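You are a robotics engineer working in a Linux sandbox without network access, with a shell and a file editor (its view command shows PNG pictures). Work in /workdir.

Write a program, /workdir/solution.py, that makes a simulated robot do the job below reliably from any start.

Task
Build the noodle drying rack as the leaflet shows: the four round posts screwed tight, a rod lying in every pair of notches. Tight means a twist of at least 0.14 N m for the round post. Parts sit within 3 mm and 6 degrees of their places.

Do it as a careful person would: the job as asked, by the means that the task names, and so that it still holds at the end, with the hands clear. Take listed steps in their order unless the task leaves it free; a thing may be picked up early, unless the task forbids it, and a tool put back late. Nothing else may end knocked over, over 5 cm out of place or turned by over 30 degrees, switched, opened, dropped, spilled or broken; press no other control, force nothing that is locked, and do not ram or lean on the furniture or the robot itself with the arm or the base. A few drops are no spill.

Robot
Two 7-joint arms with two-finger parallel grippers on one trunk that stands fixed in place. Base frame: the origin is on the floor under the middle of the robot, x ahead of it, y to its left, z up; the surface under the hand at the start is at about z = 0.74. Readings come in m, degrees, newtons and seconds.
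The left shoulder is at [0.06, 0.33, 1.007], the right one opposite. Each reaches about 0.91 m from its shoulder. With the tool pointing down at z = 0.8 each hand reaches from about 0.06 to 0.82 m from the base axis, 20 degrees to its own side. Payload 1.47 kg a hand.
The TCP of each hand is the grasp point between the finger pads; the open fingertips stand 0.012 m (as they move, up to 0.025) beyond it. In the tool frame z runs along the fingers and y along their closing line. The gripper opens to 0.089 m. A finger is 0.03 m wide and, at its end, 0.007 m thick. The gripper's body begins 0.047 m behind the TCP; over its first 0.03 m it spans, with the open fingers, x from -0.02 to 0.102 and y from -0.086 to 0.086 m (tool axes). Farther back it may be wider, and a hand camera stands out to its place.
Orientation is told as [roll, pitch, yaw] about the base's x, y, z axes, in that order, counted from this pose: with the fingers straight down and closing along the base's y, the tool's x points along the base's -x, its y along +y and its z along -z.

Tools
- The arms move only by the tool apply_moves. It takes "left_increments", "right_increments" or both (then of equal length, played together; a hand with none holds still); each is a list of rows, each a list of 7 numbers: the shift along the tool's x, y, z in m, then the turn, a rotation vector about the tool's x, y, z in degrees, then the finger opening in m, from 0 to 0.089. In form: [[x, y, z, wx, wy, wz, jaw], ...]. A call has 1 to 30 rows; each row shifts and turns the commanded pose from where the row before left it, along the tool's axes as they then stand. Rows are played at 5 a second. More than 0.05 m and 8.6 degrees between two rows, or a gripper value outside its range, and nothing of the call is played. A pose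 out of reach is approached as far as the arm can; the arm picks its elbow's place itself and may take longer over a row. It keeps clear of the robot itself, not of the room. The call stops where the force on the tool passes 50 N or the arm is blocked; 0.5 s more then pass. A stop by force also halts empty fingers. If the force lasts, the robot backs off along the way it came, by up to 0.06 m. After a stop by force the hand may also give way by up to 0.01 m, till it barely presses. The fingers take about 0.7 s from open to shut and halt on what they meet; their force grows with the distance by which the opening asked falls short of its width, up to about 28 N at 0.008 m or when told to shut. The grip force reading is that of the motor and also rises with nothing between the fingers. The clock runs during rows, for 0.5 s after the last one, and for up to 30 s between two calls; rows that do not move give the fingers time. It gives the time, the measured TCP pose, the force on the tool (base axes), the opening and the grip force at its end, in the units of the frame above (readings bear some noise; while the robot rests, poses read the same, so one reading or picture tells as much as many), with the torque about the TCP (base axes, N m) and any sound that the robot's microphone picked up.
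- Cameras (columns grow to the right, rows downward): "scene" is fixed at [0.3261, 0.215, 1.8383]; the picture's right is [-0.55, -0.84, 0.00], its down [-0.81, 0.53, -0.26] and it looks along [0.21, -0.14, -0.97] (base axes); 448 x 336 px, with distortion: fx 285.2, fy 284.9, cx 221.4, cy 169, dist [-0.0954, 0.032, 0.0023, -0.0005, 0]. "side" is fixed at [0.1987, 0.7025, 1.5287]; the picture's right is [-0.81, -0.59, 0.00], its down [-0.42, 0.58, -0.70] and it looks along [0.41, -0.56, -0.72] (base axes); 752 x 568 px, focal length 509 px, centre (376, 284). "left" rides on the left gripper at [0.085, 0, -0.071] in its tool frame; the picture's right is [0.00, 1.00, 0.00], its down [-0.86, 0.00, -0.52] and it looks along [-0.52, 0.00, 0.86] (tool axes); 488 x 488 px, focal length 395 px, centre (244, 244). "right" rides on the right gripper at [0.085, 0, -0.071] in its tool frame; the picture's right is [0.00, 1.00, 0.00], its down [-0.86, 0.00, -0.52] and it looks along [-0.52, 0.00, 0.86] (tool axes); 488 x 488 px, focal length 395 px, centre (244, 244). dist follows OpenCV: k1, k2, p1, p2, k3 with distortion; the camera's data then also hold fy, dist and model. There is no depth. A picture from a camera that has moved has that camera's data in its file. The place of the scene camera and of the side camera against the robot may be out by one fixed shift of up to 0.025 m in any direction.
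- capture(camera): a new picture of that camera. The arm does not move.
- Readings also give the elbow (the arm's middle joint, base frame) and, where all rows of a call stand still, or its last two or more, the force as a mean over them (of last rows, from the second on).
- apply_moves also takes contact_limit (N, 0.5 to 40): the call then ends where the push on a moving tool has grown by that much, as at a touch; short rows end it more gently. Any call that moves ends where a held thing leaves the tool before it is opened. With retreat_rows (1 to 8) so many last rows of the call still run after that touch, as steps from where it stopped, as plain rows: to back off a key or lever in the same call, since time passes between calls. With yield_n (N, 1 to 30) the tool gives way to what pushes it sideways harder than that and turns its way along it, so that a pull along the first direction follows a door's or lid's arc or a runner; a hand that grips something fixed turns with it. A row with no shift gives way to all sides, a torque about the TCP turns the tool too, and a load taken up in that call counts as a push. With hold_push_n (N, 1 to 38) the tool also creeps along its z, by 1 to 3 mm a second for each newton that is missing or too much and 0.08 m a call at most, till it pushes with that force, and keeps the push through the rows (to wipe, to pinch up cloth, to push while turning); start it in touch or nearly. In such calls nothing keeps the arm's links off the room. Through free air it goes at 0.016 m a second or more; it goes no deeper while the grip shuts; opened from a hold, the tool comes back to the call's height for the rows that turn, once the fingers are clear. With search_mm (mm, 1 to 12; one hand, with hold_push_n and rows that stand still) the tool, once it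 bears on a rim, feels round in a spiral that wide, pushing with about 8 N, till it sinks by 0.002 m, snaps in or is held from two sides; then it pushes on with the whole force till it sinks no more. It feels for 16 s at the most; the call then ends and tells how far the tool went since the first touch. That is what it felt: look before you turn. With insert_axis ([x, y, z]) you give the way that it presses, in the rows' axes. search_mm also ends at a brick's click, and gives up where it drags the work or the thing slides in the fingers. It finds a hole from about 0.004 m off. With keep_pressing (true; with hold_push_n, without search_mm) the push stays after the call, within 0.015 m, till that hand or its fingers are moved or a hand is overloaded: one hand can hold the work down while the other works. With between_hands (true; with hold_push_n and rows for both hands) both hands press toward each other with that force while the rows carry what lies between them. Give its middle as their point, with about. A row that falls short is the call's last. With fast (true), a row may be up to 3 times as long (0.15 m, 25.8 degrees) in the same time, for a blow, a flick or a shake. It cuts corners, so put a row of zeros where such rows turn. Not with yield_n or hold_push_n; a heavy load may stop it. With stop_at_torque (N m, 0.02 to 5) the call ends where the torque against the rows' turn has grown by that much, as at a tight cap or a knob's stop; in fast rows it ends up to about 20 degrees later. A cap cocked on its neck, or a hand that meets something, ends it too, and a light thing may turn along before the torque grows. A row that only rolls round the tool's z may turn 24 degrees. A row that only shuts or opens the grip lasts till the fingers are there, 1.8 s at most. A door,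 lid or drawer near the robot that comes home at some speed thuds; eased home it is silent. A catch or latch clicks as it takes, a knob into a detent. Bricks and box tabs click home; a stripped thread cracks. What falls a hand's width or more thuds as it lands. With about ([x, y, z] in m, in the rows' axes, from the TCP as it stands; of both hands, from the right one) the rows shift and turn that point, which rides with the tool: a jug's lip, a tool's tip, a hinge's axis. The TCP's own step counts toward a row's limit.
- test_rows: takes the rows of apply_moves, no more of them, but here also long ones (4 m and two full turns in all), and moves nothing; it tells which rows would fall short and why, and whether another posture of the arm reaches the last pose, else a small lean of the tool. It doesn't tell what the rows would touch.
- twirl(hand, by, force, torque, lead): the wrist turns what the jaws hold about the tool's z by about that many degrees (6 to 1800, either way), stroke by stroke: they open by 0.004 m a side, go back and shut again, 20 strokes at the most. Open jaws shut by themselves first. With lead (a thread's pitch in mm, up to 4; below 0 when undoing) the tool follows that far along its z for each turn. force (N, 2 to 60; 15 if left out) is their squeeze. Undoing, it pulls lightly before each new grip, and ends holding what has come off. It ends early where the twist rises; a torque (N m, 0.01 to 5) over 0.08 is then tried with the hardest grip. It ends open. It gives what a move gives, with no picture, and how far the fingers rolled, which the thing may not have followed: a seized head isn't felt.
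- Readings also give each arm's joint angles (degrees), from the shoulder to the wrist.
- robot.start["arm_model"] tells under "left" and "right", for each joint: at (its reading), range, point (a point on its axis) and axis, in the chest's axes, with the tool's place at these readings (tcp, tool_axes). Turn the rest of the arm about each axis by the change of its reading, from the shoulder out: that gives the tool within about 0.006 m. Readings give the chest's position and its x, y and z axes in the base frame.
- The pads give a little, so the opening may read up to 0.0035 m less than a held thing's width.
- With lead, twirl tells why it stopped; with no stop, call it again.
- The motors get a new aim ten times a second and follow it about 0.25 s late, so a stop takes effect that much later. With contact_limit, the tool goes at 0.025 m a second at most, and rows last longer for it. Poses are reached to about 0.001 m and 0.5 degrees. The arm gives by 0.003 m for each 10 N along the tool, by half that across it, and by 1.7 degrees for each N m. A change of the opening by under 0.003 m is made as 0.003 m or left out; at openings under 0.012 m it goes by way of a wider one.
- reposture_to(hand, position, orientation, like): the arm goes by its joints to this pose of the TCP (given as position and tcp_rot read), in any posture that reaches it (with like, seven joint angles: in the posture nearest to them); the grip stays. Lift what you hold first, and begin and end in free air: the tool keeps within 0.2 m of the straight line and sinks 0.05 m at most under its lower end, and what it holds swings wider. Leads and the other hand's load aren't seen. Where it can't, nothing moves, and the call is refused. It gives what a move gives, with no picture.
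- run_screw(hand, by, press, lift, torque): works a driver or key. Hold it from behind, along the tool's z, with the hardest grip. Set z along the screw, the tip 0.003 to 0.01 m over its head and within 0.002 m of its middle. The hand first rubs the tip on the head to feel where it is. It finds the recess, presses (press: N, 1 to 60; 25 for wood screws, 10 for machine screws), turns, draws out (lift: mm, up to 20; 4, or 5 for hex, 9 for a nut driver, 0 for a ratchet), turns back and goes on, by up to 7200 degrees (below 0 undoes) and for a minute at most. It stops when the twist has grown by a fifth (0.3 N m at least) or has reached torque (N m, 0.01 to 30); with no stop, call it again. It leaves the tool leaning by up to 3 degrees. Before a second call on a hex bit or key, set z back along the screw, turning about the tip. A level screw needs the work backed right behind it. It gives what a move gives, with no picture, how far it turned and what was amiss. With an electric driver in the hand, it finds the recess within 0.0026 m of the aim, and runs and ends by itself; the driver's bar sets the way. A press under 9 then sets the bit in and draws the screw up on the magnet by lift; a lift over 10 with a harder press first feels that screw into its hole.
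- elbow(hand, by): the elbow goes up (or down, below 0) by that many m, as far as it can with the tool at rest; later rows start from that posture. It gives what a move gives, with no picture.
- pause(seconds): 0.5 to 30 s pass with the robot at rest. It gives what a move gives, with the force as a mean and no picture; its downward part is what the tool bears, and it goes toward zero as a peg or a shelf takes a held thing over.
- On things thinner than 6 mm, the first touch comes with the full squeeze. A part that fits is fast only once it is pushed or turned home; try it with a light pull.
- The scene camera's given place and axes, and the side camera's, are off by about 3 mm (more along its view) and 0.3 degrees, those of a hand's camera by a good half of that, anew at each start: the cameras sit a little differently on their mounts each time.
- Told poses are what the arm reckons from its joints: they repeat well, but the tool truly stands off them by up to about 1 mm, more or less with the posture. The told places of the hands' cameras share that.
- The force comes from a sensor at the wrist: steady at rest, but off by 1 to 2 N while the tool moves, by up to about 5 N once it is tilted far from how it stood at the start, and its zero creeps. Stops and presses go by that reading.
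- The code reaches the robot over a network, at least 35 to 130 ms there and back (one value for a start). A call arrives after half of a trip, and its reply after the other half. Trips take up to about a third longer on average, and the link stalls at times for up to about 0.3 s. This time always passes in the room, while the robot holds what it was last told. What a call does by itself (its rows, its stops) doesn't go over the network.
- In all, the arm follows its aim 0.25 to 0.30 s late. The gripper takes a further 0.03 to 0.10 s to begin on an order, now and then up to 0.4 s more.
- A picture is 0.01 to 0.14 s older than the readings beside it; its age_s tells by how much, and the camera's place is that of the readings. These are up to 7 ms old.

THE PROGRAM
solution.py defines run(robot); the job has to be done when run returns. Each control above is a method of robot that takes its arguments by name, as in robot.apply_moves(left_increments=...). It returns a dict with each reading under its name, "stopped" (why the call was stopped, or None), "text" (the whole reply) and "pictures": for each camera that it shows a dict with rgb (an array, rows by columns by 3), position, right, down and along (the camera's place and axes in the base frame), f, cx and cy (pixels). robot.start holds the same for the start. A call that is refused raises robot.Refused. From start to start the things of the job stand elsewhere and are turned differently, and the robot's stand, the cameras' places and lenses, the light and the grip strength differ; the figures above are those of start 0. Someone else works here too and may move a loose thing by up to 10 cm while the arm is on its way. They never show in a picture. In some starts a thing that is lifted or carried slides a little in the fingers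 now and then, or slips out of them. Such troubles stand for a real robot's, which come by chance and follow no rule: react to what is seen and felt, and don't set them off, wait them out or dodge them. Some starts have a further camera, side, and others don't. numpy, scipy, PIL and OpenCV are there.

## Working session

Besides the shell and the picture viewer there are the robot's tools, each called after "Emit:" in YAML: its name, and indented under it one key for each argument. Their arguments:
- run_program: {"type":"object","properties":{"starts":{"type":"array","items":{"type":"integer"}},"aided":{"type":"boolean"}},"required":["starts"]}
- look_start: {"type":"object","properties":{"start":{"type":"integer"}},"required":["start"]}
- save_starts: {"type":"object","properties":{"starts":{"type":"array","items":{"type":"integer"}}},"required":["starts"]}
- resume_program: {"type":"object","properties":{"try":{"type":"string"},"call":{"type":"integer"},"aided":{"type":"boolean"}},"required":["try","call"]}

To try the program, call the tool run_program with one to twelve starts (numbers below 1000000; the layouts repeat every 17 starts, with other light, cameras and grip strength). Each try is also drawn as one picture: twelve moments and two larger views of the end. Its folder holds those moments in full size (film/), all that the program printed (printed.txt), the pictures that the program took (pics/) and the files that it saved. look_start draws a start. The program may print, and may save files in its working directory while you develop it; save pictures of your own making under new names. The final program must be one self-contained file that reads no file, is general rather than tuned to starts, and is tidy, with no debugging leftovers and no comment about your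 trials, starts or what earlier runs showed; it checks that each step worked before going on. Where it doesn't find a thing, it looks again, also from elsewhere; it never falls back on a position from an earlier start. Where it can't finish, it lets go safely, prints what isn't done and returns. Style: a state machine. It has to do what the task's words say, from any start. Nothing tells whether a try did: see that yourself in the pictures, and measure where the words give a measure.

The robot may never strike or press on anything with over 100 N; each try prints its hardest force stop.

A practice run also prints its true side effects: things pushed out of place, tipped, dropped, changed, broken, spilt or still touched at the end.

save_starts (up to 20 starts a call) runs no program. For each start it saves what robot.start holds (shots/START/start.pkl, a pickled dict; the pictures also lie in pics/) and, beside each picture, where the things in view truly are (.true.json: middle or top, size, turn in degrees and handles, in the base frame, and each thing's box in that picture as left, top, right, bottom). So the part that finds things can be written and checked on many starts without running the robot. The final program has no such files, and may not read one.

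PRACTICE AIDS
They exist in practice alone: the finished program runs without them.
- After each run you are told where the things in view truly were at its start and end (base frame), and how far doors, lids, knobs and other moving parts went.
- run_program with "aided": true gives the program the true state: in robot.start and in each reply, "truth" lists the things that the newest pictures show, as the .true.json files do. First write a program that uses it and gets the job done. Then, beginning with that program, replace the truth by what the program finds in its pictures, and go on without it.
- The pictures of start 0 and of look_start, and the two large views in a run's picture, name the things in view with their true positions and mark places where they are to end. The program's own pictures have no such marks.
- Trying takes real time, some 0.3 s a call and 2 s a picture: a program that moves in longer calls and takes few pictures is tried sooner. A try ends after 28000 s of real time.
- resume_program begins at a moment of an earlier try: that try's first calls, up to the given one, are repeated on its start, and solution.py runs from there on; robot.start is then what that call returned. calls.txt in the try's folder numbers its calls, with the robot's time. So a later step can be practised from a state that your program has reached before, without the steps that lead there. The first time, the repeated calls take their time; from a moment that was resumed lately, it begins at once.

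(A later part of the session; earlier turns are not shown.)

```bash
cd /workdir && wc -l src/*.py && cat src/a_head.py src/b_parts.py
```

```text
   108 src/a_head.py
   207 src/b_parts.py
   152 src/c2_search.py
   200 src/c_vision.py
   193 src/d_arm.py
   384 src/e_scene.py
   422 src/f_plan.py
   576 src/g_states.py
  2242 total
"""Builds the noodle drying rack with two arms and their hand cameras.

The job is a state machine (see Builder).  Parts are found and measured by fitting
edge models to the pictures; each one is picked, carried, set in place by feel and
then checked by eye.  Lengths are in metres, angles in degrees, poses are 4 x 4 matrices.
"""
import contextlib
import enum
import functools
import itertools
from collections import namedtuple

import cv2
import numpy as np
from scipy.spatial.transform import Rotation


# ---------------------------------------------------------------- geometry

X, Y, Z = np.eye(3)
FINGERS_DOWN = np.diag([-1.0, 1.0, -1.0])


def turn(axis, degrees=1.0):
    """Rotation matrix about `axis`, by its length times `degrees`."""
    return cv2.Rodrigues(np.radians(np.asarray(axis, float) * degrees))[0]


def pose(position=(0, 0, 0), rotation=None):
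    result = np.eye(4)
    result[:3, 3] = position
    if rotation is not None:
        result[:3, :3] = rotation
    return result


def inverse(a):
    return pose(-a[:3, :3].T @ a[:3, 3], a[:3, :3].T)


def shifted(a, by):
    result = a.copy()
    result[..., :3, 3] += by
    return result


def turned(a, centre, axis, degrees):
    """Pose `a` turned about a line through `centre`."""
    return pose(centre, turn(axis, degrees)) @ shifted(a, -np.asarray(centre))


def carried(a, points):
    """Points given in frame `a`, expressed in that frame's parent."""
    return np.asarray(points, float) @ a[:3, :3].T + a[:3, 3]


def rotation_vector(rotation):
    return Rotation.from_matrix(rotation).as_rotvec(degrees=True)


def length(v):
    return np.linalg.norm(v, axis=-1)


def unit(v):
    return v / np.maximum(length(v), 1e-12)[..., None]


def wrapped(angle, period=360.0):
    return (angle + period / 2) % period - period / 2


def heading(v):
    return np.degrees(np.arctan2(v[..., 1], v[..., 0]))


def toward(angle):
    return np.array([np.cos(np.radians(angle)), np.sin(np.radians(angle)), 0.0])


def angle_between(a, b):
    return np.degrees(np.arccos(np.clip(unit(a) @ unit(b), -1.0, 1.0)))


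def likeness(poses, to):
    """How much the axes of the poses are like those of `to`: 3 where they are the same."""
    return np.sum(np.asarray(poses)[..., :3, :3] * to[:3, :3], (-2, -1))


def nearest(poses, to):
    return np.argmax(likeness(poses, to))


def hand_rotation(yaw, lean=(0.0, 0.0)):
    """Tool axes for fingers turned by `yaw` and leaning by the horizontal vector `lean`."""
    return turn([lean[1], -lean[0], 0.0]) @ turn(Z, yaw) @ FINGERS_DOWN


def yaw_of(tool):
    """The yaw that `hand_rotation` takes, for one tool pose or a stack of them."""
    across, fingers = tool[..., :3, 0], tool[..., :3, 2]
    return heading(-across - (fingers - Z) * across[..., 2:] / (1.0001 - fingers[..., 2:]))


def lean_of(tool):
    """The lean that `hand_rotation` takes, for one tool pose or a stack of them."""
    return unit(tool[..., :2, 2]) * angle_between(tool[..., :3, 2], -Z)[..., None]


# ---------------------------------------------------------------- the parts

TABLE, TRAY, BASE_TOP = 0.740, 0.748, 0.766
BASE_HALF = np.array([0.150, 0.110])
HOLES = [(x, y) for x in (-0.125, 0.125) for y in (-0.085, 0.085)]
NOTCHES = (-0.051, -0.017, 0.017, 0.051)
POST, RAIL_BODY, ROD_RADIUS = 0.095, 0.016, 0.006
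TENON, STUD, PIN = 0.014, 0.028, 0.024
POST_HALF = 0.01087     # as a post with its eased edges shows in a picture


class Shape:
    """A body made of convex solids, with points along its edges and a chain of balls for clearance."""

    def __init__(self, name):
        self.name = name
        self.solids, self.flanks = [], []
        self.edges, self.balls = np.zeros((0, 4, 3)), np.zeros((0, 4))

    def edge(self, a, b, face, other_face, spacing=0.004):
        count = max(1, round(length(b - a) / spacing))
        samples = [[a + (b - a) * (k + 0.5) / count, unit(b - a), face, other_face] for k in range(count)]
        self.edges = np.concatenate([self.edges, samples])

    def prism(self, profile, half_width, middle=0.0, glued=False):
        """A convex (x, z) polygon drawn out along y; if glued, its first side lies on another solid."""
        corners = np.array([[x, middle, z] for x, z in profile])
        normals = unit(np.cross(np.roll(corners, -1, 0) - corners, Y))
        normals *= np.sign(np.sum(normals * (corners - corners.mean(0)), 1))[:, None]
        for k, (a, b) in enumerate(zip(corners, np.roll(corners, -1, 0))):
            self.edge(a - half_width * Y, a + half_width * Y, normals[k], normals[k - 1])
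            for side in (-1, 1) if k or not glued else ():
                self.edge(a + side * half_width * Y, b + side * half_width * Y, normals[k], side * Y)
        offsets = np.append(np.sum(normals * corners, 1), [half_width + middle, half_width - middle])
        self.solids.append((np.vstack([normals, Y, -Y]), offsets))
        return self

    def box(self, x, y, z):
        profile = [(x[0], z[0]), (x[1], z[0]), (x[1], z[1]), (x[0], z[1])]
        return self.prism(profile, abs(y[1] - y[0]) / 2, (y[0] + y[1]) / 2)

    def ring(self, centre, axis, radius, sides, slopes=(90.0, 90.0)):
        """A round edge between two faces whose normals rise toward `axis` by these angles."""
        across = turn(axis, 180.0 / sides) @ np.roll(axis, 1)
        for k in range(sides):
            out = turn(axis, 360.0 * (k + 0.5) / sides) @ across
            along = np.cross(axis, out) * radius * np.tan(np.pi / sides)
            middle = np.asarray(centre) + radius * out
            faces = [toward(slope)[0] * out + toward(slope)[1] * axis for slope in slopes]
            self.edge(middle - along, middle + along, *faces, spacing=0.003)
        return self

    def lathe(self, *profile):
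        """A convex solid turned about z, from (radius, height) points in rising order."""
        profile = np.array(profile)
        slopes = [-90.0, *(heading(np.diff(profile, axis=0)) - 90.0), 90.0]
        normals, offsets = [-Z, Z], [-profile[0, 1], profile[-1, 1]]
        for (radius, height), below, above in zip(profile, slopes, slopes[1:]):
            self.ring(height * Z, Z, radius, 16 if radius > 0.005 else 6, (below, above))
        for low, high, slope in zip(profile, profile[1:], slopes[1:]):
            out, up, _ = toward(slope)
            normals += [out * toward(angle) + up * Z for angle in range(0, 360, 30)]
            offsets += [0.965 * low[0] * out + low[1] * up] * 12
            count = max(1, round(length(high - low) / 0.004))
            self.flanks += [(*(low + (high - low) * (k + 0.5) / count), out, up) for k in range(count)]
        self.solids.append((np.array(normals), np.array(offsets)))
        return self

    def chain(self, radius, low, high, x=0.0, y=0.0):
        heights = np.linspace(low, high, 1 + int(np.ceil((high - low) / 0.008)))
        self.balls = np.vstack([self.balls, [[x, y, z, radius] for z in heights]])
        return self

    def outline(self, eye):
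        """Points and directions of the edges that face an eye at `eye`."""
        sight = unit(eye - self.edges[:, 0])
        facing = np.einsum("nk,nfk->nf", sight, self.edges[:, 2:]).max(1) > 0.03
        points, directions = [self.edges[facing, 0]], [self.edges[facing, 1]]
        radius, height, out, up = np.reshape(self.flanks, (-1, 4, 1)).transpose(1, 0, 2)
        cosine = (radius * out + (height - eye[2]) * up) / (out * length(eye[:2]) + 1e-9)
        grazed = np.abs(cosine[:, 0]) < 1.0
        for side in (-1, 1):
            ahead = toward(heading(eye))
            rim = cosine * ahead + side * np.sqrt(np.maximum(1 - cosine ** 2, 0.0)) * np.cross(Z, ahead)
            points.append((radius * rim + height * Z)[grazed])
            directions.append((out * Z - up * rim)[grazed])
        return np.concatenate(points), np.concatenate(directions)

    def hides(self, eye, points, margin):
        """Which points lie behind the body, grown by `margin`, as seen from `eye`."""
        hidden = np.zeros(len(points), bool)
        for normals, offsets in self.solids:
            rate = (points - eye) @ normals.T
            crossing = (offsets + margin - normals @ eye) / np.where(rate == 0, 1e-12, rate)
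            enters = np.where(rate < 0, crossing, 0.0).max(1)
            leaves = np.where(rate >= 0, crossing, 1.0).min(1)
            hidden |= enters < np.minimum(leaves, 1.0)
        return hidden


def base_shape():
    """Origin in the middle of the top face, x along the long side."""
    shape = Shape("base").box((-BASE_HALF[0], BASE_HALF[0]), (-BASE_HALF[1], BASE_HALF[1]), (TABLE - BASE_TOP, 0.0))
    corners = BASE_HALF * [(1, 1), (-1, 1), (-1, -1), (1, -1)]
    rim = np.linspace(corners, np.roll(corners, 1, 0), 32, endpoint=False).reshape(-1, 2)
    shape.balls = np.array([[x, y, 0.0, 0.001] for x, y in rim])
    for x, y in HOLES:
        shape.ring((x, y, 0.0), Z, 0.00735, 4)
    return shape


def square_post_shape():
    """Origin in the middle of the shoulder, z toward the stud."""
    shape = Shape("square post").box((-POST_HALF, POST_HALF), (-POST_HALF, POST_HALF), (0.0, POST))
    shape.box((-0.007, 0.007), (-0.007, 0.007), (-TENON, 0.0)).lathe((0.003, POST), (0.003, POST + STUD - 0.001))
    return shape.chain(0.007, -0.007, 0.0).chain(0.012, 0.011, POST - 0.011).chain(0.003, POST, POST + STUD - 0.003)


def round_post_shape():
    """Origin in the middle of the threaded end, z toward the pin."""
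    shape = Shape("round post").lathe((POST_HALF, 0.001), (POST_HALF, POST - 0.001))
    shape.lathe((0.003, POST), (0.003, POST + PIN - 0.001))
    return shape.chain(0.011, 0.010, POST - 0.010).chain(0.003, POST, POST + PIN - 0.003)


def rail_shape():
    """Origin in the middle of the underside, x toward the teeth, z along the rail."""
    shape = Shape("rail").box((0.0, RAIL_BODY), (-0.011, 0.011), (-0.102, 0.102))
    tooth = [(0.016, 0.007), (0.016, 0.012), (0.025, 0.012), (0.025, 0.009), (0.023, 0.007)]
    for notch, side in itertools.product(NOTCHES, (-1, 1)):
        shape.prism([(x, notch + side * z) for x, z in tooth], 0.011, glued=True)
    for z in (-0.085, 0.085):
        shape.ring((RAIL_BODY, 0, z), X, 0.0041, 10).ring((0, 0, z), -X, 0.0041, 10)
    for y in (-0.003, 0.003):
        shape.chain(0.008, -0.094, 0.094, 0.008, y).chain(0.008, -0.056, 0.056, 0.017, y)
    return shape


def rod_shape():
    """Origin in the middle, z along the rod."""
    head = [(ROD_RADIUS, 0.1418), (0.0085, 0.144), (0.0085, 0.1515), (0.005, 0.155)]
    shape = Shape("rod").lathe((ROD_RADIUS, -0.1418), (ROD_RADIUS, 0.1418)).chain(ROD_RADIUS, -0.140, 0.140)
    shape.lathe(*head).lathe(*[(radius, -height) for radius, height in reversed(head)])
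    return shape.chain(0.0085, -0.148, -0.148).chain(0.0085, 0.148, 0.148)


BASE, SQUARE_POST, ROUND_POST, RAIL, ROD = (
    base_shape(), square_post_shape(), round_post_shape(), rail_shape(), rod_shape())


class Part:
    """A thing of some shape and where it is believed to be."""

    def __init__(self, shape, where):
        self.shape, self.pose = shape, where

    @property
    def middle(self):
        return carried(self.pose, self.shape.balls[:, :3].mean(0))

    def balls(self):
        return np.column_stack([carried(self.pose, self.shape.balls[:, :3]), self.shape.balls[:, 3]])


def finger_tip(opening):
    """How far the fingertips stand beyond the tool point."""
    return np.interp(opening, (0.03, 0.05, 0.07, 0.089), (0.025, 0.023, 0.019, 0.012))


@functools.lru_cache(maxsize=64)
def hand_boxes(opening):
    """The hand as boxes (x, y and z ranges) in the tool frame: fingers first, then links, palm, camera, wrist."""
    inner, tip = opening / 2, finger_tip(opening)
    knuckle = np.interp(opening, (0.0, 0.089), (0.054, 0.086))
    finger = [((-0.015, 0.015), (inner, inner + 0.007), (tip - 0.010, tip)),
              ((-0.015, 0.015), (inner, inner + 0.012), (tip - 0.040, tip - 0.010)),
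              ((-0.015, 0.015), (inner + 0.002, inner + 0.020), (-0.047, tip - 0.040)),
              ((-0.010, 0.010), (inner + 0.012, (inner + 0.020 + knuckle) / 2), (-0.060, tip - 0.050)),
              ((-0.008, 0.008), (inner + 0.012, knuckle), (-0.080, tip - 0.060))]
    boxes = [(x, sorted(side * np.array(y)), z) for x, y, z in finger for side in (-1, 1)]
    return np.array(boxes + [((-0.028, 0.028), (-0.053, 0.053), (-0.080, -0.046)),
                             ((-0.056, 0.040), (-0.053, 0.053), (-0.180, -0.077)),
                             ((0.040, 0.104), (-0.018, 0.018), (-0.120, -0.056)),
                             ((-0.065, 0.065), (-0.065, 0.065), (-0.300, -0.180))])


@functools.lru_cache(maxsize=64)
def hand_corners(opening):
    return np.array([corner for box in hand_boxes(opening) for corner in itertools.product(*box)])


def hand_gap(boxes, tool, balls):
    """The smallest gap between some of the hand's boxes and any of the balls."""
    balls = balls[length(balls[:, :3] - carried(tool, (0, 0, -0.1))) < 0.25]
    local = carried(inverse(tool), balls[:, :3])[:, None]
    gaps = length(np.maximum(np.maximum(boxes[..., 0] - local, local - boxes[..., 1]), 0.0)) - balls[:, 3:]
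    return gaps.min(initial=1.0)


def fingers(tool, opening):
    """The fingers as a part, for what they hide from the camera."""
    shape = Shape("fingers")
    for box in hand_boxes(opening)[:10]:
        shape.solids.append((np.vstack([np.eye(3), -np.eye(3)]), np.concatenate([box[:, 1], -box[:, 0]])))
    return Part(shape, tool)
```

```bash
cd /workdir && diff -r dev/src_027 src | head -400
```

```text
diff -r dev/src_027/b_parts.py src/b_parts.py
104a105,107
>     corners = BASE_HALF * [(1, 1), (-1, 1), (-1, -1), (1, -1)]
>     rim = np.linspace(corners, np.roll(corners, 1, 0), 32, endpoint=False).reshape(-1, 2)
>     shape.balls = np.array([[x, y, 0.0, 0.001] for x, y in rim])
107,108d109
<     for x, y in itertools.product((-0.1, 0.0, 0.1), (-0.06, 0.0, 0.06)):
<         shape.chain(0.013, -0.013, -0.013, x, y)
diff -r dev/src_027/e_scene.py src/e_scene.py
125c125
<         return np.vstack([self.holders] + [part.balls() for part in self.others(self.base, *but)])
---
>         return np.vstack([self.holders] + [part.balls() for part in self.others(*but)])
301,306c301,304
<         for slot in self.slots:         # a part may have dropped right into its place
<             supported = all(support.part for support in slot.supports)
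<             if not slot.part and supported and self.missing(slot.shape) > 0 and not self.occupants(slot):
<                 part = Part(slot.shape, self.target(slot))
<                 if self.locate(part, views, 0.0015, 0.7, GOOD_FIT + 0.05) and np.isfinite(self.misplacement(slot, part)):
<                     slot.fill(part)
---
>         for slot in filter(self.may_have_caught, self.slots):
>             part = Part(slot.shape, self.target(slot))
>             if self.locate(part, views, 0.0015, 0.7, GOOD_FIT + 0.05) and np.isfinite(self.misplacement(slot, part)):
>                 slot.fill(part)
314a313,318
>         for slot, angle in itertools.product(self.slots, range(0, 360, 30)):        # a post may be stuck askew
>             if slot.shape in STANDING and self.may_have_caught(slot):
>                 mouth = shifted(self.target(slot), 0.7 * slot.entry * Z)
>                 part = Part(slot.shape, turned(mouth, mouth[:3, 3], toward(angle), 15.0))
>                 if self.locate(part, views, 0.003, 3.0, SURE_FIT) and length((part.pose - mouth)[:3, 3]) < 0.01:
>                     self.loose.append(part)
315a320,324
> 
>     def may_have_caught(self, slot):
>         """Whether a missing part could have dropped into the slot."""
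>         supported = all(support.part for support in slot.supports)
>         return not slot.part and supported and self.missing(slot.shape) > 0 and not self.occupants(slot)
diff -r dev/src_027/f_plan.py src/f_plan.py
10a11
> HOVER = 0.07            # the height over a part from which the hand takes a look at it
71c72,73
<     way = [shifted(tool, height * Z) for height in (0.0, 0.02, 0.05)] + [poised(tool)] * int(abs(tool[2, 1]) > 0.1)
---
>     way = [shifted(tool, height * Z) for height in (0.0, 0.02, 0.045, HOVER)]
>     way += [poised(tool), poised(tool, HOVER)] if abs(tool[2, 1]) > 0.1 else []
75c77,102
< def room_to_pick(scene, arm, part, tool, obstacles):
---
> def lies_under(part, balls, within=np.inf):
>     """Whether any of the balls, but for those of pins and studs, is over the part and `within` that height of it."""
>     own = part.balls()[:, None]
>     rise = balls[:, 2] - own[..., 2]
>     over = length(own[..., :2] - balls[:, :2]) < own[..., 3] + balls[:, 3] - 0.004
>     return np.any(over & (rise > 0.008) & (rise < within) & (balls[:, 3] > 0.004))
> 
> 
> def way_out(scene, arm, tool, opening, obstacles, load=None):
>     """The level shift, mostly none at all, after which the hand can go straight up; None if it is shut in."""
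>     def room(step):
>         return scene.clearance(arm, step, opening, obstacles, load)
> 
>     least = min(room(tool) - 0.001, TIGHT)
>     backward = heading(arm.wrist(tool) - (carried(tool, load.middle) if load else tool[:3, 3]))
>     heights = np.arange(0.015, obstacles[:, 2].max() + 0.1 - tool[2, 3], 0.015)
>     for distance, slant in [(0.0, 0), *itertools.product((0.03, 0.06, 0.1, 0.15, 0.22, 0.3), (0, 40, -40))]:
>         way = distance * toward(backward + slant)
>         steps = [share * way for share in np.linspace(1.0, 0.0, int(distance / 0.015), endpoint=False)]
>         if (not distance or np.isfinite(arm.effort(shifted(tool, way)))) and all(
>                 room(shifted(tool, step)) > least for step in [way + height * Z for height in heights] + steps):
>             return way
>     return None
> 
> 
> def room_to_pick(scene, arm, part, tool, obstacles, lifting=True):
83c110,115
<     return max(ways)
---
>     room, opening = max(ways)
>     load = Part(part.shape, inverse(tool) @ part.pose) if lifting else None
>     if room > TIGHT and (lifting and lies_under(part, obstacles, LIFT + 0.02)
>                          or way_out(scene, arm, shifted(tool, LIFT * Z), opening, obstacles, load) is None):
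>         return -1.0, opening
>     return room, opening
86,88c118,121
< def can_grip(scene, arms, part, room, pad=PAD):
<     tools, obstacles = grasps(scene, part, pad, anywhere=True)[0], scene.obstacles(part)
<     return any(room_to_pick(scene, arm, part, tool, obstacles)[0] > room
---
> def can_grip(scene, arms, part, room, pad=PAD, at=None):
>     """Whether some arm can pick the part up with this much room, from where it is or from where the part `at` is."""
>     tools, obstacles = grasps(scene, at or part, pad, anywhere=True)[0], scene.obstacles(part)
>     return any(room_to_pick(scene, arm, at or part, tool, obstacles)[0] > room
98c131
< def plans(scene, arms, parts, goals, **manner):
---
> def plans(scene, arms, parts, goals, lifting=True, **manner):
115c148
<         return room_to_pick(scene, arm, part, np.frombuffer(tool).reshape(4, 4), obstacles[part])
---
>         return room_to_pick(scene, arm, part, np.frombuffer(tool).reshape(4, 4), obstacles[part], lifting)
155,156c188,189
< def detours(scene, arms, part, goals=None):
<     """Ways to put a part on a bare spot from where it can go to one of `goals`, or else out of the way.
---
> def detours(scene, arms, part, goals=None, clear_of=None):
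>     """Ways to put a part on a bare spot from where it can go to one of `goals`, or else out of the way (of `clear_of`).
158c191
<     A rail that lies on its side is tipped up.
---
>     A rail that lies on its side is tipped up, or else taken to where there is room for that.
160a194
>     rest = np.eye(3) if part.pose[2, 2] > 0.9 and part.shape in STANDING and goals is None else LYING
162,163c196,197
<         roll = 90.0 * round(rail_roll(part.pose) / 90.0) - TIPPING
<         places = resting_places(scene, part, LYING @ turn(Z, roll), part.middle, aloof=goals is None)[:400:2]
---
>         rest = LYING @ turn(Z, 90.0 * round(rail_roll(part.pose) / 90.0))
>         places = resting_places(scene, part, rest @ turn(Z, -TIPPING), part.middle, aloof=goals is None)[:400:2]
166c200
<         return
---
>         goals = None
170,174c204,207
<     if goals is None:
<         places = resting_places(scene, part, np.eye(3) if part.pose[2, 2] > 0.9 else LYING, part.middle, aloof=True)
<     else:
<         places = resting_places(scene, part, LYING, (part.middle + scene.base.middle) / 2)
<     for place in places[:420:7]:
---
>     near = part.middle if goals is None else (part.middle + scene.base.middle) / 2
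>     places = (place for place in resting_places(scene, part, rest, near, aloof=goals is None)
>               if not clear_of or overlap(Part(part.shape, place), clear_of) < -0.09)
>     for place in itertools.islice(places, 0, 420, 7):
193c226,227
<                 group = [other for other in neighbours if access(scene, arm, tools[index], opening, other.balls()) < ROOMY]
---
>                 group = [other for other in neighbours if lies_under(part, other.balls())
>                          or access(scene, arm, tools[index], opening, other.balls()) < ROOMY]
197a232,239
> def sweeps(scene, arms, part, where):
>     """The poses a little to the side of `where` at which the lying part could be gripped."""
>     for distance in (0.012, -0.012, 0.018, -0.018):
>         moved = Part(part.shape, shifted(where, distance * unit(np.cross(Z, where[:3, 2]))))
>         if scene.part_clearance(moved, scene.obstacles(part)) > -0.003 and can_grip(scene, arms, part, TIGHT, at=moved):
>             yield moved.pose
> 
> 
199c241
<     """Ways to sweep parts that lie too close to a ledge away from it, between the open fingers."""
---
>     """Ways to sweep parts that lie too close to a ledge or a neighbour away from it, between the open fingers."""
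201,204c243,245
<         for distance in () if len(grasps(scene, part)[0]) else (0.012, -0.012, 0.018, -0.018):
<             moved = Part(part.shape, shifted(part.pose, distance * unit(np.cross(Z, part.pose[:3, 2]))))
<             if scene.part_clearance(moved, scene.obstacles(part)) > -0.003 and len(grasps(scene, moved)[0]):
<                 yield from plans(scene, arms, [part], moved.pose[None], pad=SHALLOW_PAD)
---
>         if abs(part.pose[2, 2]) < 0.5 and not can_grip(scene, arms, part, TIGHT):
>             for goal in sweeps(scene, arms, part, part.pose):
>                 yield from plans(scene, arms, [part], goal[None], lifting=False, pad=SHALLOW_PAD, anywhere=True)
212c253,254
<     for spin, sideways, forward, offset in itertools.product(range(0, 360, 90), (0, 12, -12, 24, -24, 34, -34),
---
>     core = np.array([[*behind + distance * ahead, 0.0] for distance in np.arange(-0.02, 0.02, 0.003)])
>     for spin, sideways, forward, offset in itertools.product(range(0, 360, 90), (0, 12, -12, 24, -24, 34, -34, 44, -44),
217,219c259,262
<         rise = 0.002 - min(scene.headroom(shifted(tool, share * way), 0.0) for share in np.linspace(0.0, 1.0, 5))
<         if rise < 0.004:
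<             yield shifted(tool, rise * Z), 100.0 * (abs(offset) + rise)
---
>         tool[2, 3] += max(0.002 - min(scene.headroom(shifted(tool, share * way), 0.0) for share in np.linspace(0, 1, 5)), -0.003)
>         miss = hand_gap(hand_boxes(0.0)[:4], shifted(tool, 0.02 * ahead), core)
>         if miss < 0.003:
>             yield tool, 100.0 * abs(offset) + 500.0 * miss
223c266
<     """Ways to push parts that lie where they cannot be gripped along their length, to where they can."""
---
>     """Ways to push parts that lie where they cannot be gripped along their length, to where they can be gripped or swept."""
233c276,278
<             if sign not in open_ways or not can_grip(scene, arms, moved, ROOMY):
---
>             if sign not in open_ways or not can_grip(scene, arms, part, TIGHT, SHALLOW_PAD, at=moved):
>                 continue
>             if not can_grip(scene, arms, part, ROOMY, at=moved) and next(sweeps(scene, arms, part, moved.pose), None) is None:
238,239c283,284
<             for cost, arm, tool in sorted(options, key=lambda option: option[0]):
<                 if np.isfinite(cost) and all(access(scene, arm, shifted(tool, share * way), 0.0, obstacles) > ROOMY
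---
>             for room, (cost, arm, tool) in itertools.product((ROOMY, 3 * TIGHT), sorted(options, key=lambda option: option[0])):
>                 if np.isfinite(cost) and all(access(scene, arm, shifted(tool, share * way), 0.0, obstacles) > room
263a309,310
>     ways = [way_out(scene, arm, end, opening, obstacles, arm.load) for end in (start, goal)]
>     out, back = ([shifted(end, way)] if np.any(way) else [] for end, way in zip((start, goal), ways))
266c313,314
<         corners = [shifted(end, (height - end[2, 3]) * Z) for end in (start, goal) if height > end[2, 3] + 0.002]
---
>         gates = (out or [start]) + (back or [goal])
>         corners = out + [shifted(gate, (height - gate[2, 3]) * Z) for gate in gates if height > gate[2, 3] + 0.002] + back
361c409
<     obstacles = scene.obstacles()
---
>     obstacles = scene.obstacles(scene.base)
diff -r dev/src_027/g_states.py src/g_states.py
27d26
< HOVER = 0.07
32c31
< MAX_ATTEMPTS, MAX_SURVEYS, MAX_HALTS = 10, 16, 20
---
> MAX_ATTEMPTS, MAX_SURVEYS, MAX_HALTS = 14, 20, 20
250c249
<             yield State.ADJUST, plans(scene, arms, [slot.part], shifted(slot.part.pose, slot.correction)[None])
---
>             yield State.ADJUST, plans(scene, arms, [slot.part], shifted(slot.part.pose, slot.correction)[None], lifting=False)
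266c265
<                 yield State.PUT_DOWN, detours(scene, arms, blocker)
---
>                 yield State.PUT_DOWN, detours(scene, arms, blocker, clear_of=part)
```

```bash
cd /workdir && cat src/c_vision.py src/c2_search.py
```

```text
# ---------------------------------------------------------------- measuring in pictures

FAINT_EDGE = 0.03       # change of brightness per pixel, as a share of the brightness
GLARE = 245
FIELD_STEP = 1 / 3      # edge fields are kept as whole numbers of this size
TABLE_TONE = np.array([1.255, 1.0, 0.715])
Fit = namedtuple("Fit", "motion score seen mount")


def edge_field(image):
    """Colour gradients as a doubled-angle vector field, so that an edge's sign does not matter."""
    gx, gy = (np.atleast_3d(cv2.Sobel(image, cv2.CV_32F, *order, scale=0.125)) for order in ((1, 0), (0, 1)))
    return np.dstack([(gx * gx - gy * gy).mean(2), (2 * gx * gy).mean(2)])


def material(colour):
    """Which colours are those of plain wood, and which those of the red-brown rails."""
    red, green, blue = np.moveaxis(colour + 1.0, -1, 0)
    warmth, redness = (red - blue) / (red + blue), (red - green) / (red + green)
    warm = (warmth > 0.12) & (redness > 0.24 * warmth)
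    return warm & (redness <= 0.56 * warmth), warm & (redness > 0.56 * warmth)


def white_balance(pictures):
    """Gains that give the table top, the commonest warm colour, its usual tone."""
    colours = np.concatenate([picture["rgb"][:280:4, ::4].reshape(-1, 3) for picture in pictures]) + 1.0
    colours = colours[colours.max(1) < GLARE]
    ratios = colours / colours[:, 1:2]
    warmth = ratios[:, 0] / ratios[:, 2]
    return TABLE_TONE / np.median(ratios[warmth > np.median(warmth) * 0.9], 0)


def true_colour(rgb, balance):
    """The balanced picture; where its red has burnt out, that is restored as for wood."""
    colour = (rgb * balance).astype(np.float32)
    red, green, blue = np.moveaxis(colour, -1, 0)
    as_wood = green * np.minimum((green / (blue + 1.0)) ** 0.55, 1.3)
    colour[..., 0] = np.where(rgb[..., 0] > GLARE, np.maximum(red, as_wood), red)
    return colour


def saturated(squared_contrast, faint=FAINT_EDGE):
    squared_contrast = np.maximum(squared_contrast, 0.0)
    return squared_contrast / (squared_contrast + faint ** 2)


def sampled(image, pixels):
    pixels = pixels.astype(np.float32)
    return cv2.remap(image, pixels[..., 0], pixels[..., 1], cv2.INTER_LINEAR, borderMode=cv2.BORDER_REPLICATE)


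class View:
    """A hand camera's picture, with its place and with what the hand itself hides."""

    def __init__(self, picture, in_hand, camera, mount, balance):
        axes = np.column_stack([picture["right"], picture["down"], picture["along"]])
        self.pose = pose(picture["position"], Rotation.from_matrix(axes).as_matrix()) @ mount
        self.focal, self.centre = picture["f"], np.array([picture["cx"], picture["cy"]]) - 0.5
        self.colour = true_colour(picture["rgb"], balance)
        self.in_hand, self.camera = in_hand, camera
        self.light = cv2.GaussianBlur(self.colour.mean(2), (0, 0), 3) + 20
        fine = cv2.GaussianBlur(cv2.resize(self.colour, None, fx=2, fy=2, interpolation=cv2.INTER_CUBIC), (0, 0), 1.3)
        warmth = (fine[..., 0] - fine[..., 2]) / (fine[..., 0] + fine[..., 2] + 40)     # wood may be as bright as a tray
        field = edge_field(fine) + edge_field(warmth) * cv2.resize(2 * self.light, None, fx=2, fy=2)[..., None] ** 2
        self.field = np.rint(np.clip(4 * field / FIELD_STEP, -32767, 32767)).astype(np.int16)

    def project(self, points):
        local = carried(inverse(self.pose), points)
        return self.centre + self.focal * local[..., :2] / np.maximum(local[..., 2:], 1e-3)

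    def covers(self, pixels, border=4):
        return np.all((pixels > border) & (pixels < np.array(self.light.shape[::-1]) - 1 - border), -1)

    def unhidden(self, points, parts, margin):
        free = np.ones(len(points), bool)
        for part in parts:
            frame = inverse(part.pose)
            free[free] = ~part.shape.hides(carried(frame, self.pose[:3, 3]), carried(frame, points[free]), margin)
        return free

    def silhouette(self, parts):
        """A mask of the pixels that show `parts`, with their rims."""
        mask = np.zeros(self.light.shape, np.uint8)
        for part in parts:
            balls = part.balls()
            depths = carried(inverse(self.pose), balls[:, :3])[:, 2]
            for pixel, radius, depth in zip(self.project(balls[:, :3]), balls[:, 3], depths):
                if depth > 0.05:
                    cv2.circle(mask, np.rint(pixel).astype(int).tolist(), int(self.focal * (radius + 0.002) / depth + 1.5), 1, -1)
        return mask

    def outline(self, parts, others):
        """Visible edge points of `parts` in the room, and the edges' normals in the picture."""
        points, directions = [], []
        for part in parts:
            local, along = part.shape.outline(carried(inverse(part.pose), self.pose[:3, 3]))
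            points.append(carried(part.pose, local))
            directions.append(along @ part.pose[:3, :3].T)
        points, directions = np.concatenate(points), np.concatenate(directions)
        run = self.project(points + 1e-3 * directions) - self.project(points)
        keep = self.covers(self.project(points)) & (length(run) > 0.15)
        keep[keep] = self.unhidden(points[keep], parts, -0.0003)
        keep[keep] = self.unhidden(points[keep], self.in_hand, 0.002)
        keep[keep] = self.unhidden(points[keep], others, 0.0002)
        return points[keep], unit(run[keep]) @ np.array([[0.0, 1.0], [-1.0, 0.0]])

    def contrast(self, pixels, normals, offsets):
        """Squared contrast of edges along `normals`, at `offsets` pixels from `pixels`."""
        field = FIELD_STEP * sampled(self.field, 2 * (pixels[:, None] + offsets[:, None] * normals[:, None]) + 0.5)
        nx, ny = normals.T[..., None]
        return (field[..., 0] * (nx * nx - ny * ny) + field[..., 1] * 2 * nx * ny) / sampled(self.light, pixels[:, None]) ** 2


def small_motion(values, frame):
    """A shift (m) and a turn (degrees) along the axes of `frame` and about its origin."""
    axes, origin = frame[:3, :3], frame[:3, 3]
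    spin = turn(axes @ values[3:6])
    return pose(origin - spin @ origin + axes @ values[:3], spin)


def edge_peaks(contrast, offsets):
    """Strength and exact offset of the local maxima along each row of `contrast`."""
    level = np.sqrt(np.maximum(contrast, 0.0))
    before, after = np.roll(level, 1, 1), np.roll(level, -1, 1)
    is_peak = (level > before) & (level >= after)
    is_peak[:, [0, -1]] = False
    shift = 0.5 * (after - before) / np.maximum(2 * level - before - after, 1e-9)
    return saturated(contrast) * is_peak, offsets + np.clip(shift, -0.5, 0.5) * (offsets[1] - offsets[0])


def best_guess(strength, offsets, slopes):
    """Of many trial motions, in units of the spread, the one that lays the outline on most edges."""
    random = np.random.default_rng(0)
    best = np.zeros(slopes.shape[1])
    rows = np.arange(len(slopes))[::1 + len(slopes) // 300]
    for scale, blur in ((1.0, 1.6), (0.35, 1.0)):
        width = blur / (offsets[1] - offsets[0])
        reach = np.arange(-int(3 * width), int(3 * width) + 1)
        near = np.max([np.roll(strength[rows], k, 1) * np.exp(-0.5 * (k / width) ** 2) for k in reach], 0)
        trials = best + scale * np.vstack([0 * best, random.normal(size=(3000, len(best)))])
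        columns = np.rint((trials @ slopes[rows].T - offsets[0]) / (offsets[1] - offsets[0])).astype(int)
        merit = near[np.arange(len(rows)), np.clip(columns, 0, len(offsets) - 1)].mean(1)
        best = trials[np.argmax(merit - 0.004 * np.sum(trials ** 2, 1))]
    return best


def fit(parts, views, others, frame, spread, within=np.inf, mount_spread=None):
    """The rigid motion of `parts` that best lays their outlines on the edges in `views`.

    `spread` gives the expected shifts and turns along the axes of `frame`; only edges `within` that distance
    of its origin count.  With `mount_spread` the camera's place on the hand is fitted as well.
    """
    spread = np.concatenate([spread, np.zeros(6) if mount_spread is None else mount_spread])
    free = np.flatnonzero(spread)
    state = np.zeros(len(free))

    def motions(values):
        full = np.zeros(12)
        full[free] = values * spread[free]
        return small_motion(full[:6], frame), small_motion(full[6:], np.eye(4))

    def pixels_at(values, view, points):
        motion, mount = motions(values)
        return view.project(carried(view.pose @ inverse(view.pose @ mount) @ motion, points))

    score, seen = 0.0, 0
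    for searching in (True, False, False):
        motion = motions(state)[0]
        moved = [Part(part.shape, motion @ part.pose) for part in parts]
        samples = []
        for view in views:
            points, normals = view.outline(moved, others)
            points = carried(inverse(motion), points)
            close = length(points - frame[:3, 3]) < within
            if close.sum() >= 8:
                points, normals = points[close], normals[close]
                pixels = pixels_at(state, view, points)
                slopes = [np.sum((pixels_at(state + 0.01 * step, view, points) - pixels) * normals, 1) / 0.01
                          for step in np.eye(len(free))]
                samples.append((view, pixels, normals, np.column_stack(slopes)))
        if not samples:
            return Fit(np.eye(4), 0.0, 0, np.eye(4))
        slopes = np.concatenate([sample[3] for sample in samples])
        span = np.clip(np.ceil(2.5 * length(slopes).max()), 6, 60) if searching else 6
        offsets = np.arange(-span, span + 0.1, 0.5)
        strength, place = edge_peaks(np.concatenate([view.contrast(pixels, normals, offsets)
                                                     for view, pixels, normals, _ in samples]), offsets)
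        change = best_guess(strength, offsets, slopes) if searching else np.zeros(len(free))
        rows = np.arange(len(slopes))
        for tolerance in (2.0, 1.5, 1.2, 1.0, 0.8, 0.8):
            support = strength * np.exp(-0.5 * ((place - (slopes @ change)[:, None]) / tolerance) ** 2)
            choice = support.argmax(1)
            weight = support[rows, choice]
            weighted = slopes.T * weight / 1.5 ** 2
            change = np.linalg.solve(weighted @ slopes + np.eye(len(free)), weighted @ place[rows, choice] - state)
        state, score, seen = state + change, weight.mean(), len(rows)
    motion, mount = motions(state)
    return Fit(motion, score, seen, mount)


# ---------------------------------------------------------------- searching the table

CELL = 0.002
FEATURES = ("upright", "wood", "red wood")
EDGE_HEADINGS = range(0, 180, 15)
LYING = np.array([[0.0, 0.0, 1.0], [0.0, -1.0, 0.0], [1.0, 0.0, 0.0]])     # z along the table, x up

# How a part can rest: its axes, the height of its origin over what carries it, and the headings to try.
Rest = namedtuple("Rest", "rotation height headings")
STANDING = {SQUARE_POST: Rest(np.eye(3), TENON, range(0, 90, 10)), ROUND_POST: Rest(np.eye(3), 0.0, [0])}
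RESTS = {BASE: [Rest(np.eye(3), BASE_TOP - TABLE, np.arange(0, 180, 1.5))],
         SQUARE_POST: [STANDING[SQUARE_POST], Rest(LYING, 0.011, range(0, 360, 4))],
         ROUND_POST: [STANDING[ROUND_POST], Rest(LYING, 0.011, range(0, 360, 4))],
         RAIL: [Rest(LYING, 0.0, range(0, 180, 3)), Rest(LYING @ turn(Z, 90), 0.011, range(0, 360, 3)),
                Rest(LYING @ turn(Z, 180), 0.025, range(0, 180, 3))],
         ROD: [Rest(LYING, 0.012, np.arange(0, 180, 1.5))]}


def leaning_rests(shape):
    """The ways in which a part can lie with one end propped up on something."""
    span = np.ptp(shape.balls[:, 2])
    lifts = np.arange(0.018, (0.8 if shape is ROD else 0.6) * span, 0.018)
    for rest, lift in itertools.product(RESTS[shape], [*lifts, *-lifts] if shape in STANDING else lifts):
        if rest is not STANDING.get(shape):
            rotation = turn(Y, np.degrees(np.arcsin(lift / span))) @ rest.rotation
            yield Rest(rotation, -np.min(shape.edges[:, 0] @ rotation[2]), np.arange(0, 360, rest.headings[1]))


def spread_out(items, count):
    return items[np.linspace(0, len(items) - 1, count).astype(int)]


def mean_at(maps, offsets):
    """For every cell, the mean of the maps' values (bytes) at their offsets from that cell, from 0 to 1."""
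    total = np.zeros(maps[0].shape, np.uint16)
    rows, columns = total.shape
    for values, (i, j) in zip(maps, np.rint(offsets[:, :2] / CELL).astype(int)):
        source = values[max(i, 0):rows + min(i, 0), max(j, 0):columns + min(j, 0)]
        total[max(-i, 0):rows - max(i, 0), max(-j, 0):columns - max(j, 0)] += source
    return total / np.float32(255 * len(maps))


class Survey:
    """Several views laid onto level planes, to look for resting parts where none of the `known` ones is."""

    grid = np.dstack(np.meshgrid(np.arange(0.24, 0.96, CELL), np.arange(-0.76, 0.76, CELL), indexing="ij"))

    def __init__(self, views, known=()):
        self.views = views
        self.unexplained = [1 - view.silhouette(known) for view in views]
        self.levels = {}

    def layers(self, height):
        """For each view: the cells it spans, its colours there and where they count."""
        points = np.dstack([self.grid, np.full(self.grid.shape[:2], height)])
        for view, unexplained in zip(self.views, self.unexplained):
            coarse = points[::4, ::4]
            valid = view.covers(view.project(coarse), 6)
            valid[valid] = view.unhidden(coarse[valid], view.in_hand, 0.003)
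            if valid.sum() > 20:
                cells = tuple(slice(4 * index.min(), 4 * index.max() + 1) for index in np.nonzero(valid))
                pixels = view.project(points[cells])
                valid = np.kron(valid, np.ones((4, 4), np.uint8))[cells]
                valid = cv2.erode(valid, np.ones((3, 3))) * view.covers(pixels) * sampled(unexplained, pixels)
                yield view, cells, sampled(cv2.GaussianBlur(view.colour, (0, 0), 0.8), pixels), valid

    def colours(self, height):
        total, count = np.zeros((*self.grid.shape[:2], 3)), np.zeros(self.grid.shape[:2])
        for _, cells, colour, valid in self.layers(height):
            total[cells] += colour * valid[..., None]
            count[cells] += valid
        return total / np.maximum(count, 1)[..., None]

    def evidence(self, level):
        """Maps of how well the views agree, at a height (cm), on each of the FEATURES and EDGE_HEADINGS."""
        if level not in self.levels:
            total, count = np.zeros((*self.grid.shape[:2], 5), np.float32), np.zeros(self.grid.shape[:2], np.float32)
            for view, cells, colour, valid in self.layers(level / 100):
                field = edge_field(colour) / (cv2.GaussianBlur(colour.mean(2), (0, 0), 2)[..., None] + 20) ** 2
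                field = unit(field) * saturated(length(field), 1.5 * FAINT_EDGE)[..., None]
                away = 2 * np.radians(heading(self.grid[cells] - view.pose[:2, 3]))
                upright = field[..., 0] * np.cos(away) - field[..., 1] * np.sin(away)
                total[cells] += np.dstack([upright, *material(colour), field]) * valid[..., None]
                count[cells] += valid
            total /= count[..., None] + 0.3
            maps = {feature: total[..., k] for k, feature in enumerate(FEATURES)}
            maps.update({angle: total[..., 3:] @ toward(-2 * angle)[:2].astype(np.float32) for angle in EDGE_HEADINGS})
            self.levels[level] = {kind: cv2.convertScaleAbs(cv2.GaussianBlur(np.maximum(values, 0.0), (0, 0), 0.7), alpha=255)
                                  for kind, values in maps.items()}
        return self.levels[level]

    def support(self, points, kinds, height):
        """For a part's origin over every cell, the mean evidence at its `points`."""
        maps = [self.evidence(round(100 * (height + point[2])))[kind] for point, kind in zip(points, kinds)]
        return mean_at(maps, points)

    def candidates(self, shape, rest, floor, count, area=True):
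        """The likeliest poses of `shape` resting in this way on something at height `floor`, in the cells of `area`."""
        above = rest.rotation.T @ (3.0 * Z + 0.001 * X)
        points, directions = shape.outline(above)
        keep = ~shape.hides(above, points, -0.0003) & (np.abs(directions @ rest.rotation[2]) < 0.8)
        points, directions = points[keep] @ rest.rotation.T, directions[keep] @ rest.rotation.T
        groups = [np.flatnonzero((np.abs(directions[:, 0]) > 0.7) == lengthwise) for lengthwise in (True, False)]
        chosen = np.concatenate([spread_out(group, size) for group, size in zip(groups, (40, 24))])
        corners = np.array(list(itertools.product((-0.011, 0.011), (-0.011, 0.011), np.arange(0.01, POST, 0.02))))
        inside = spread_out(shape.balls[shape.balls[:, 3] > 0.005, :3], 9) @ rest.rotation.T
        height = floor + rest.height
        best, best_heading = np.zeros((2, *self.grid.shape[:2]), np.float32)
        for angle in rest.headings:
            headings = 15 * (np.rint((heading(directions[chosen]) + angle) / 15).astype(int) % 12)
            total = self.support(points[chosen] @ turn(Z, angle).T, headings, height)
            if rest is STANDING[SQUARE_POST]:
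                total = 0.35 * total + self.support(corners @ turn(Z, angle).T, itertools.repeat("upright"), height)
            total *= self.support(inside @ turn(Z, angle).T, itertools.repeat(FEATURES[1 + (shape is RAIL)]), height)
            best_heading[total > best] = angle
            best = np.maximum(best, total)
        peaks = np.argwhere((best == cv2.dilate(best, np.ones((9, 9)))) & (best > 0.08) & area)
        peaks = peaks[np.argsort(-best[tuple(peaks.T)])[:count]]
        return [Part(shape, pose([*self.grid[i, j], height], turn(Z, best_heading[i, j]) @ rest.rotation))
                for i, j in peaks]


def from_one_camera(part, views):
    """The views of the camera that sees more of the part; the two arms never quite agree."""
    groups = [[view for view in views if view.camera == camera] for camera in ("left", "right")]
    return max(groups, key=lambda group: sum(view.covers(view.project(part.balls()[:, :3])).mean() for view in group))


def has_its_colour(part, score, views, others):
    """Whether the part's place shows the part's colour; the better its outline matched, the less of that is asked."""
    right = []
    for view in views:
        balls = part.balls()[part.shape.balls[:, 3] > 0.005]
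        points = balls[:, :3] + balls[:, 3:] * unit(view.pose[:3, 3] - balls[:, :3])
        points = points[view.covers(view.project(points))]
        points = points[view.unhidden(points, view.in_hand + others, 0.002)]
        if len(points):
            right.extend(material(sampled(view.colour, view.project(points)[None])[0])[part.shape is RAIL])
    return np.mean(right or [0]) > np.interp(score, (0.5, 0.65, 0.8), (0.6, 0.25, -0.05))


def lowest(part):
    return np.min(part.balls() @ (0, 0, 1, -1))


def overlap(a, b):
    """How deep two parts reach into each other (below zero: the gap between them)."""
    first, second = a.balls(), b.balls()
    depth = (first[:, 3:] + second[:, 3] - length(first[:, None, :3] - second[:, :3])).max()
    return depth - np.clip(depth, 0.0, 0.009) if {a.shape, b.shape} == {ROD, RAIL} else depth      # a rod fits between teeth
```

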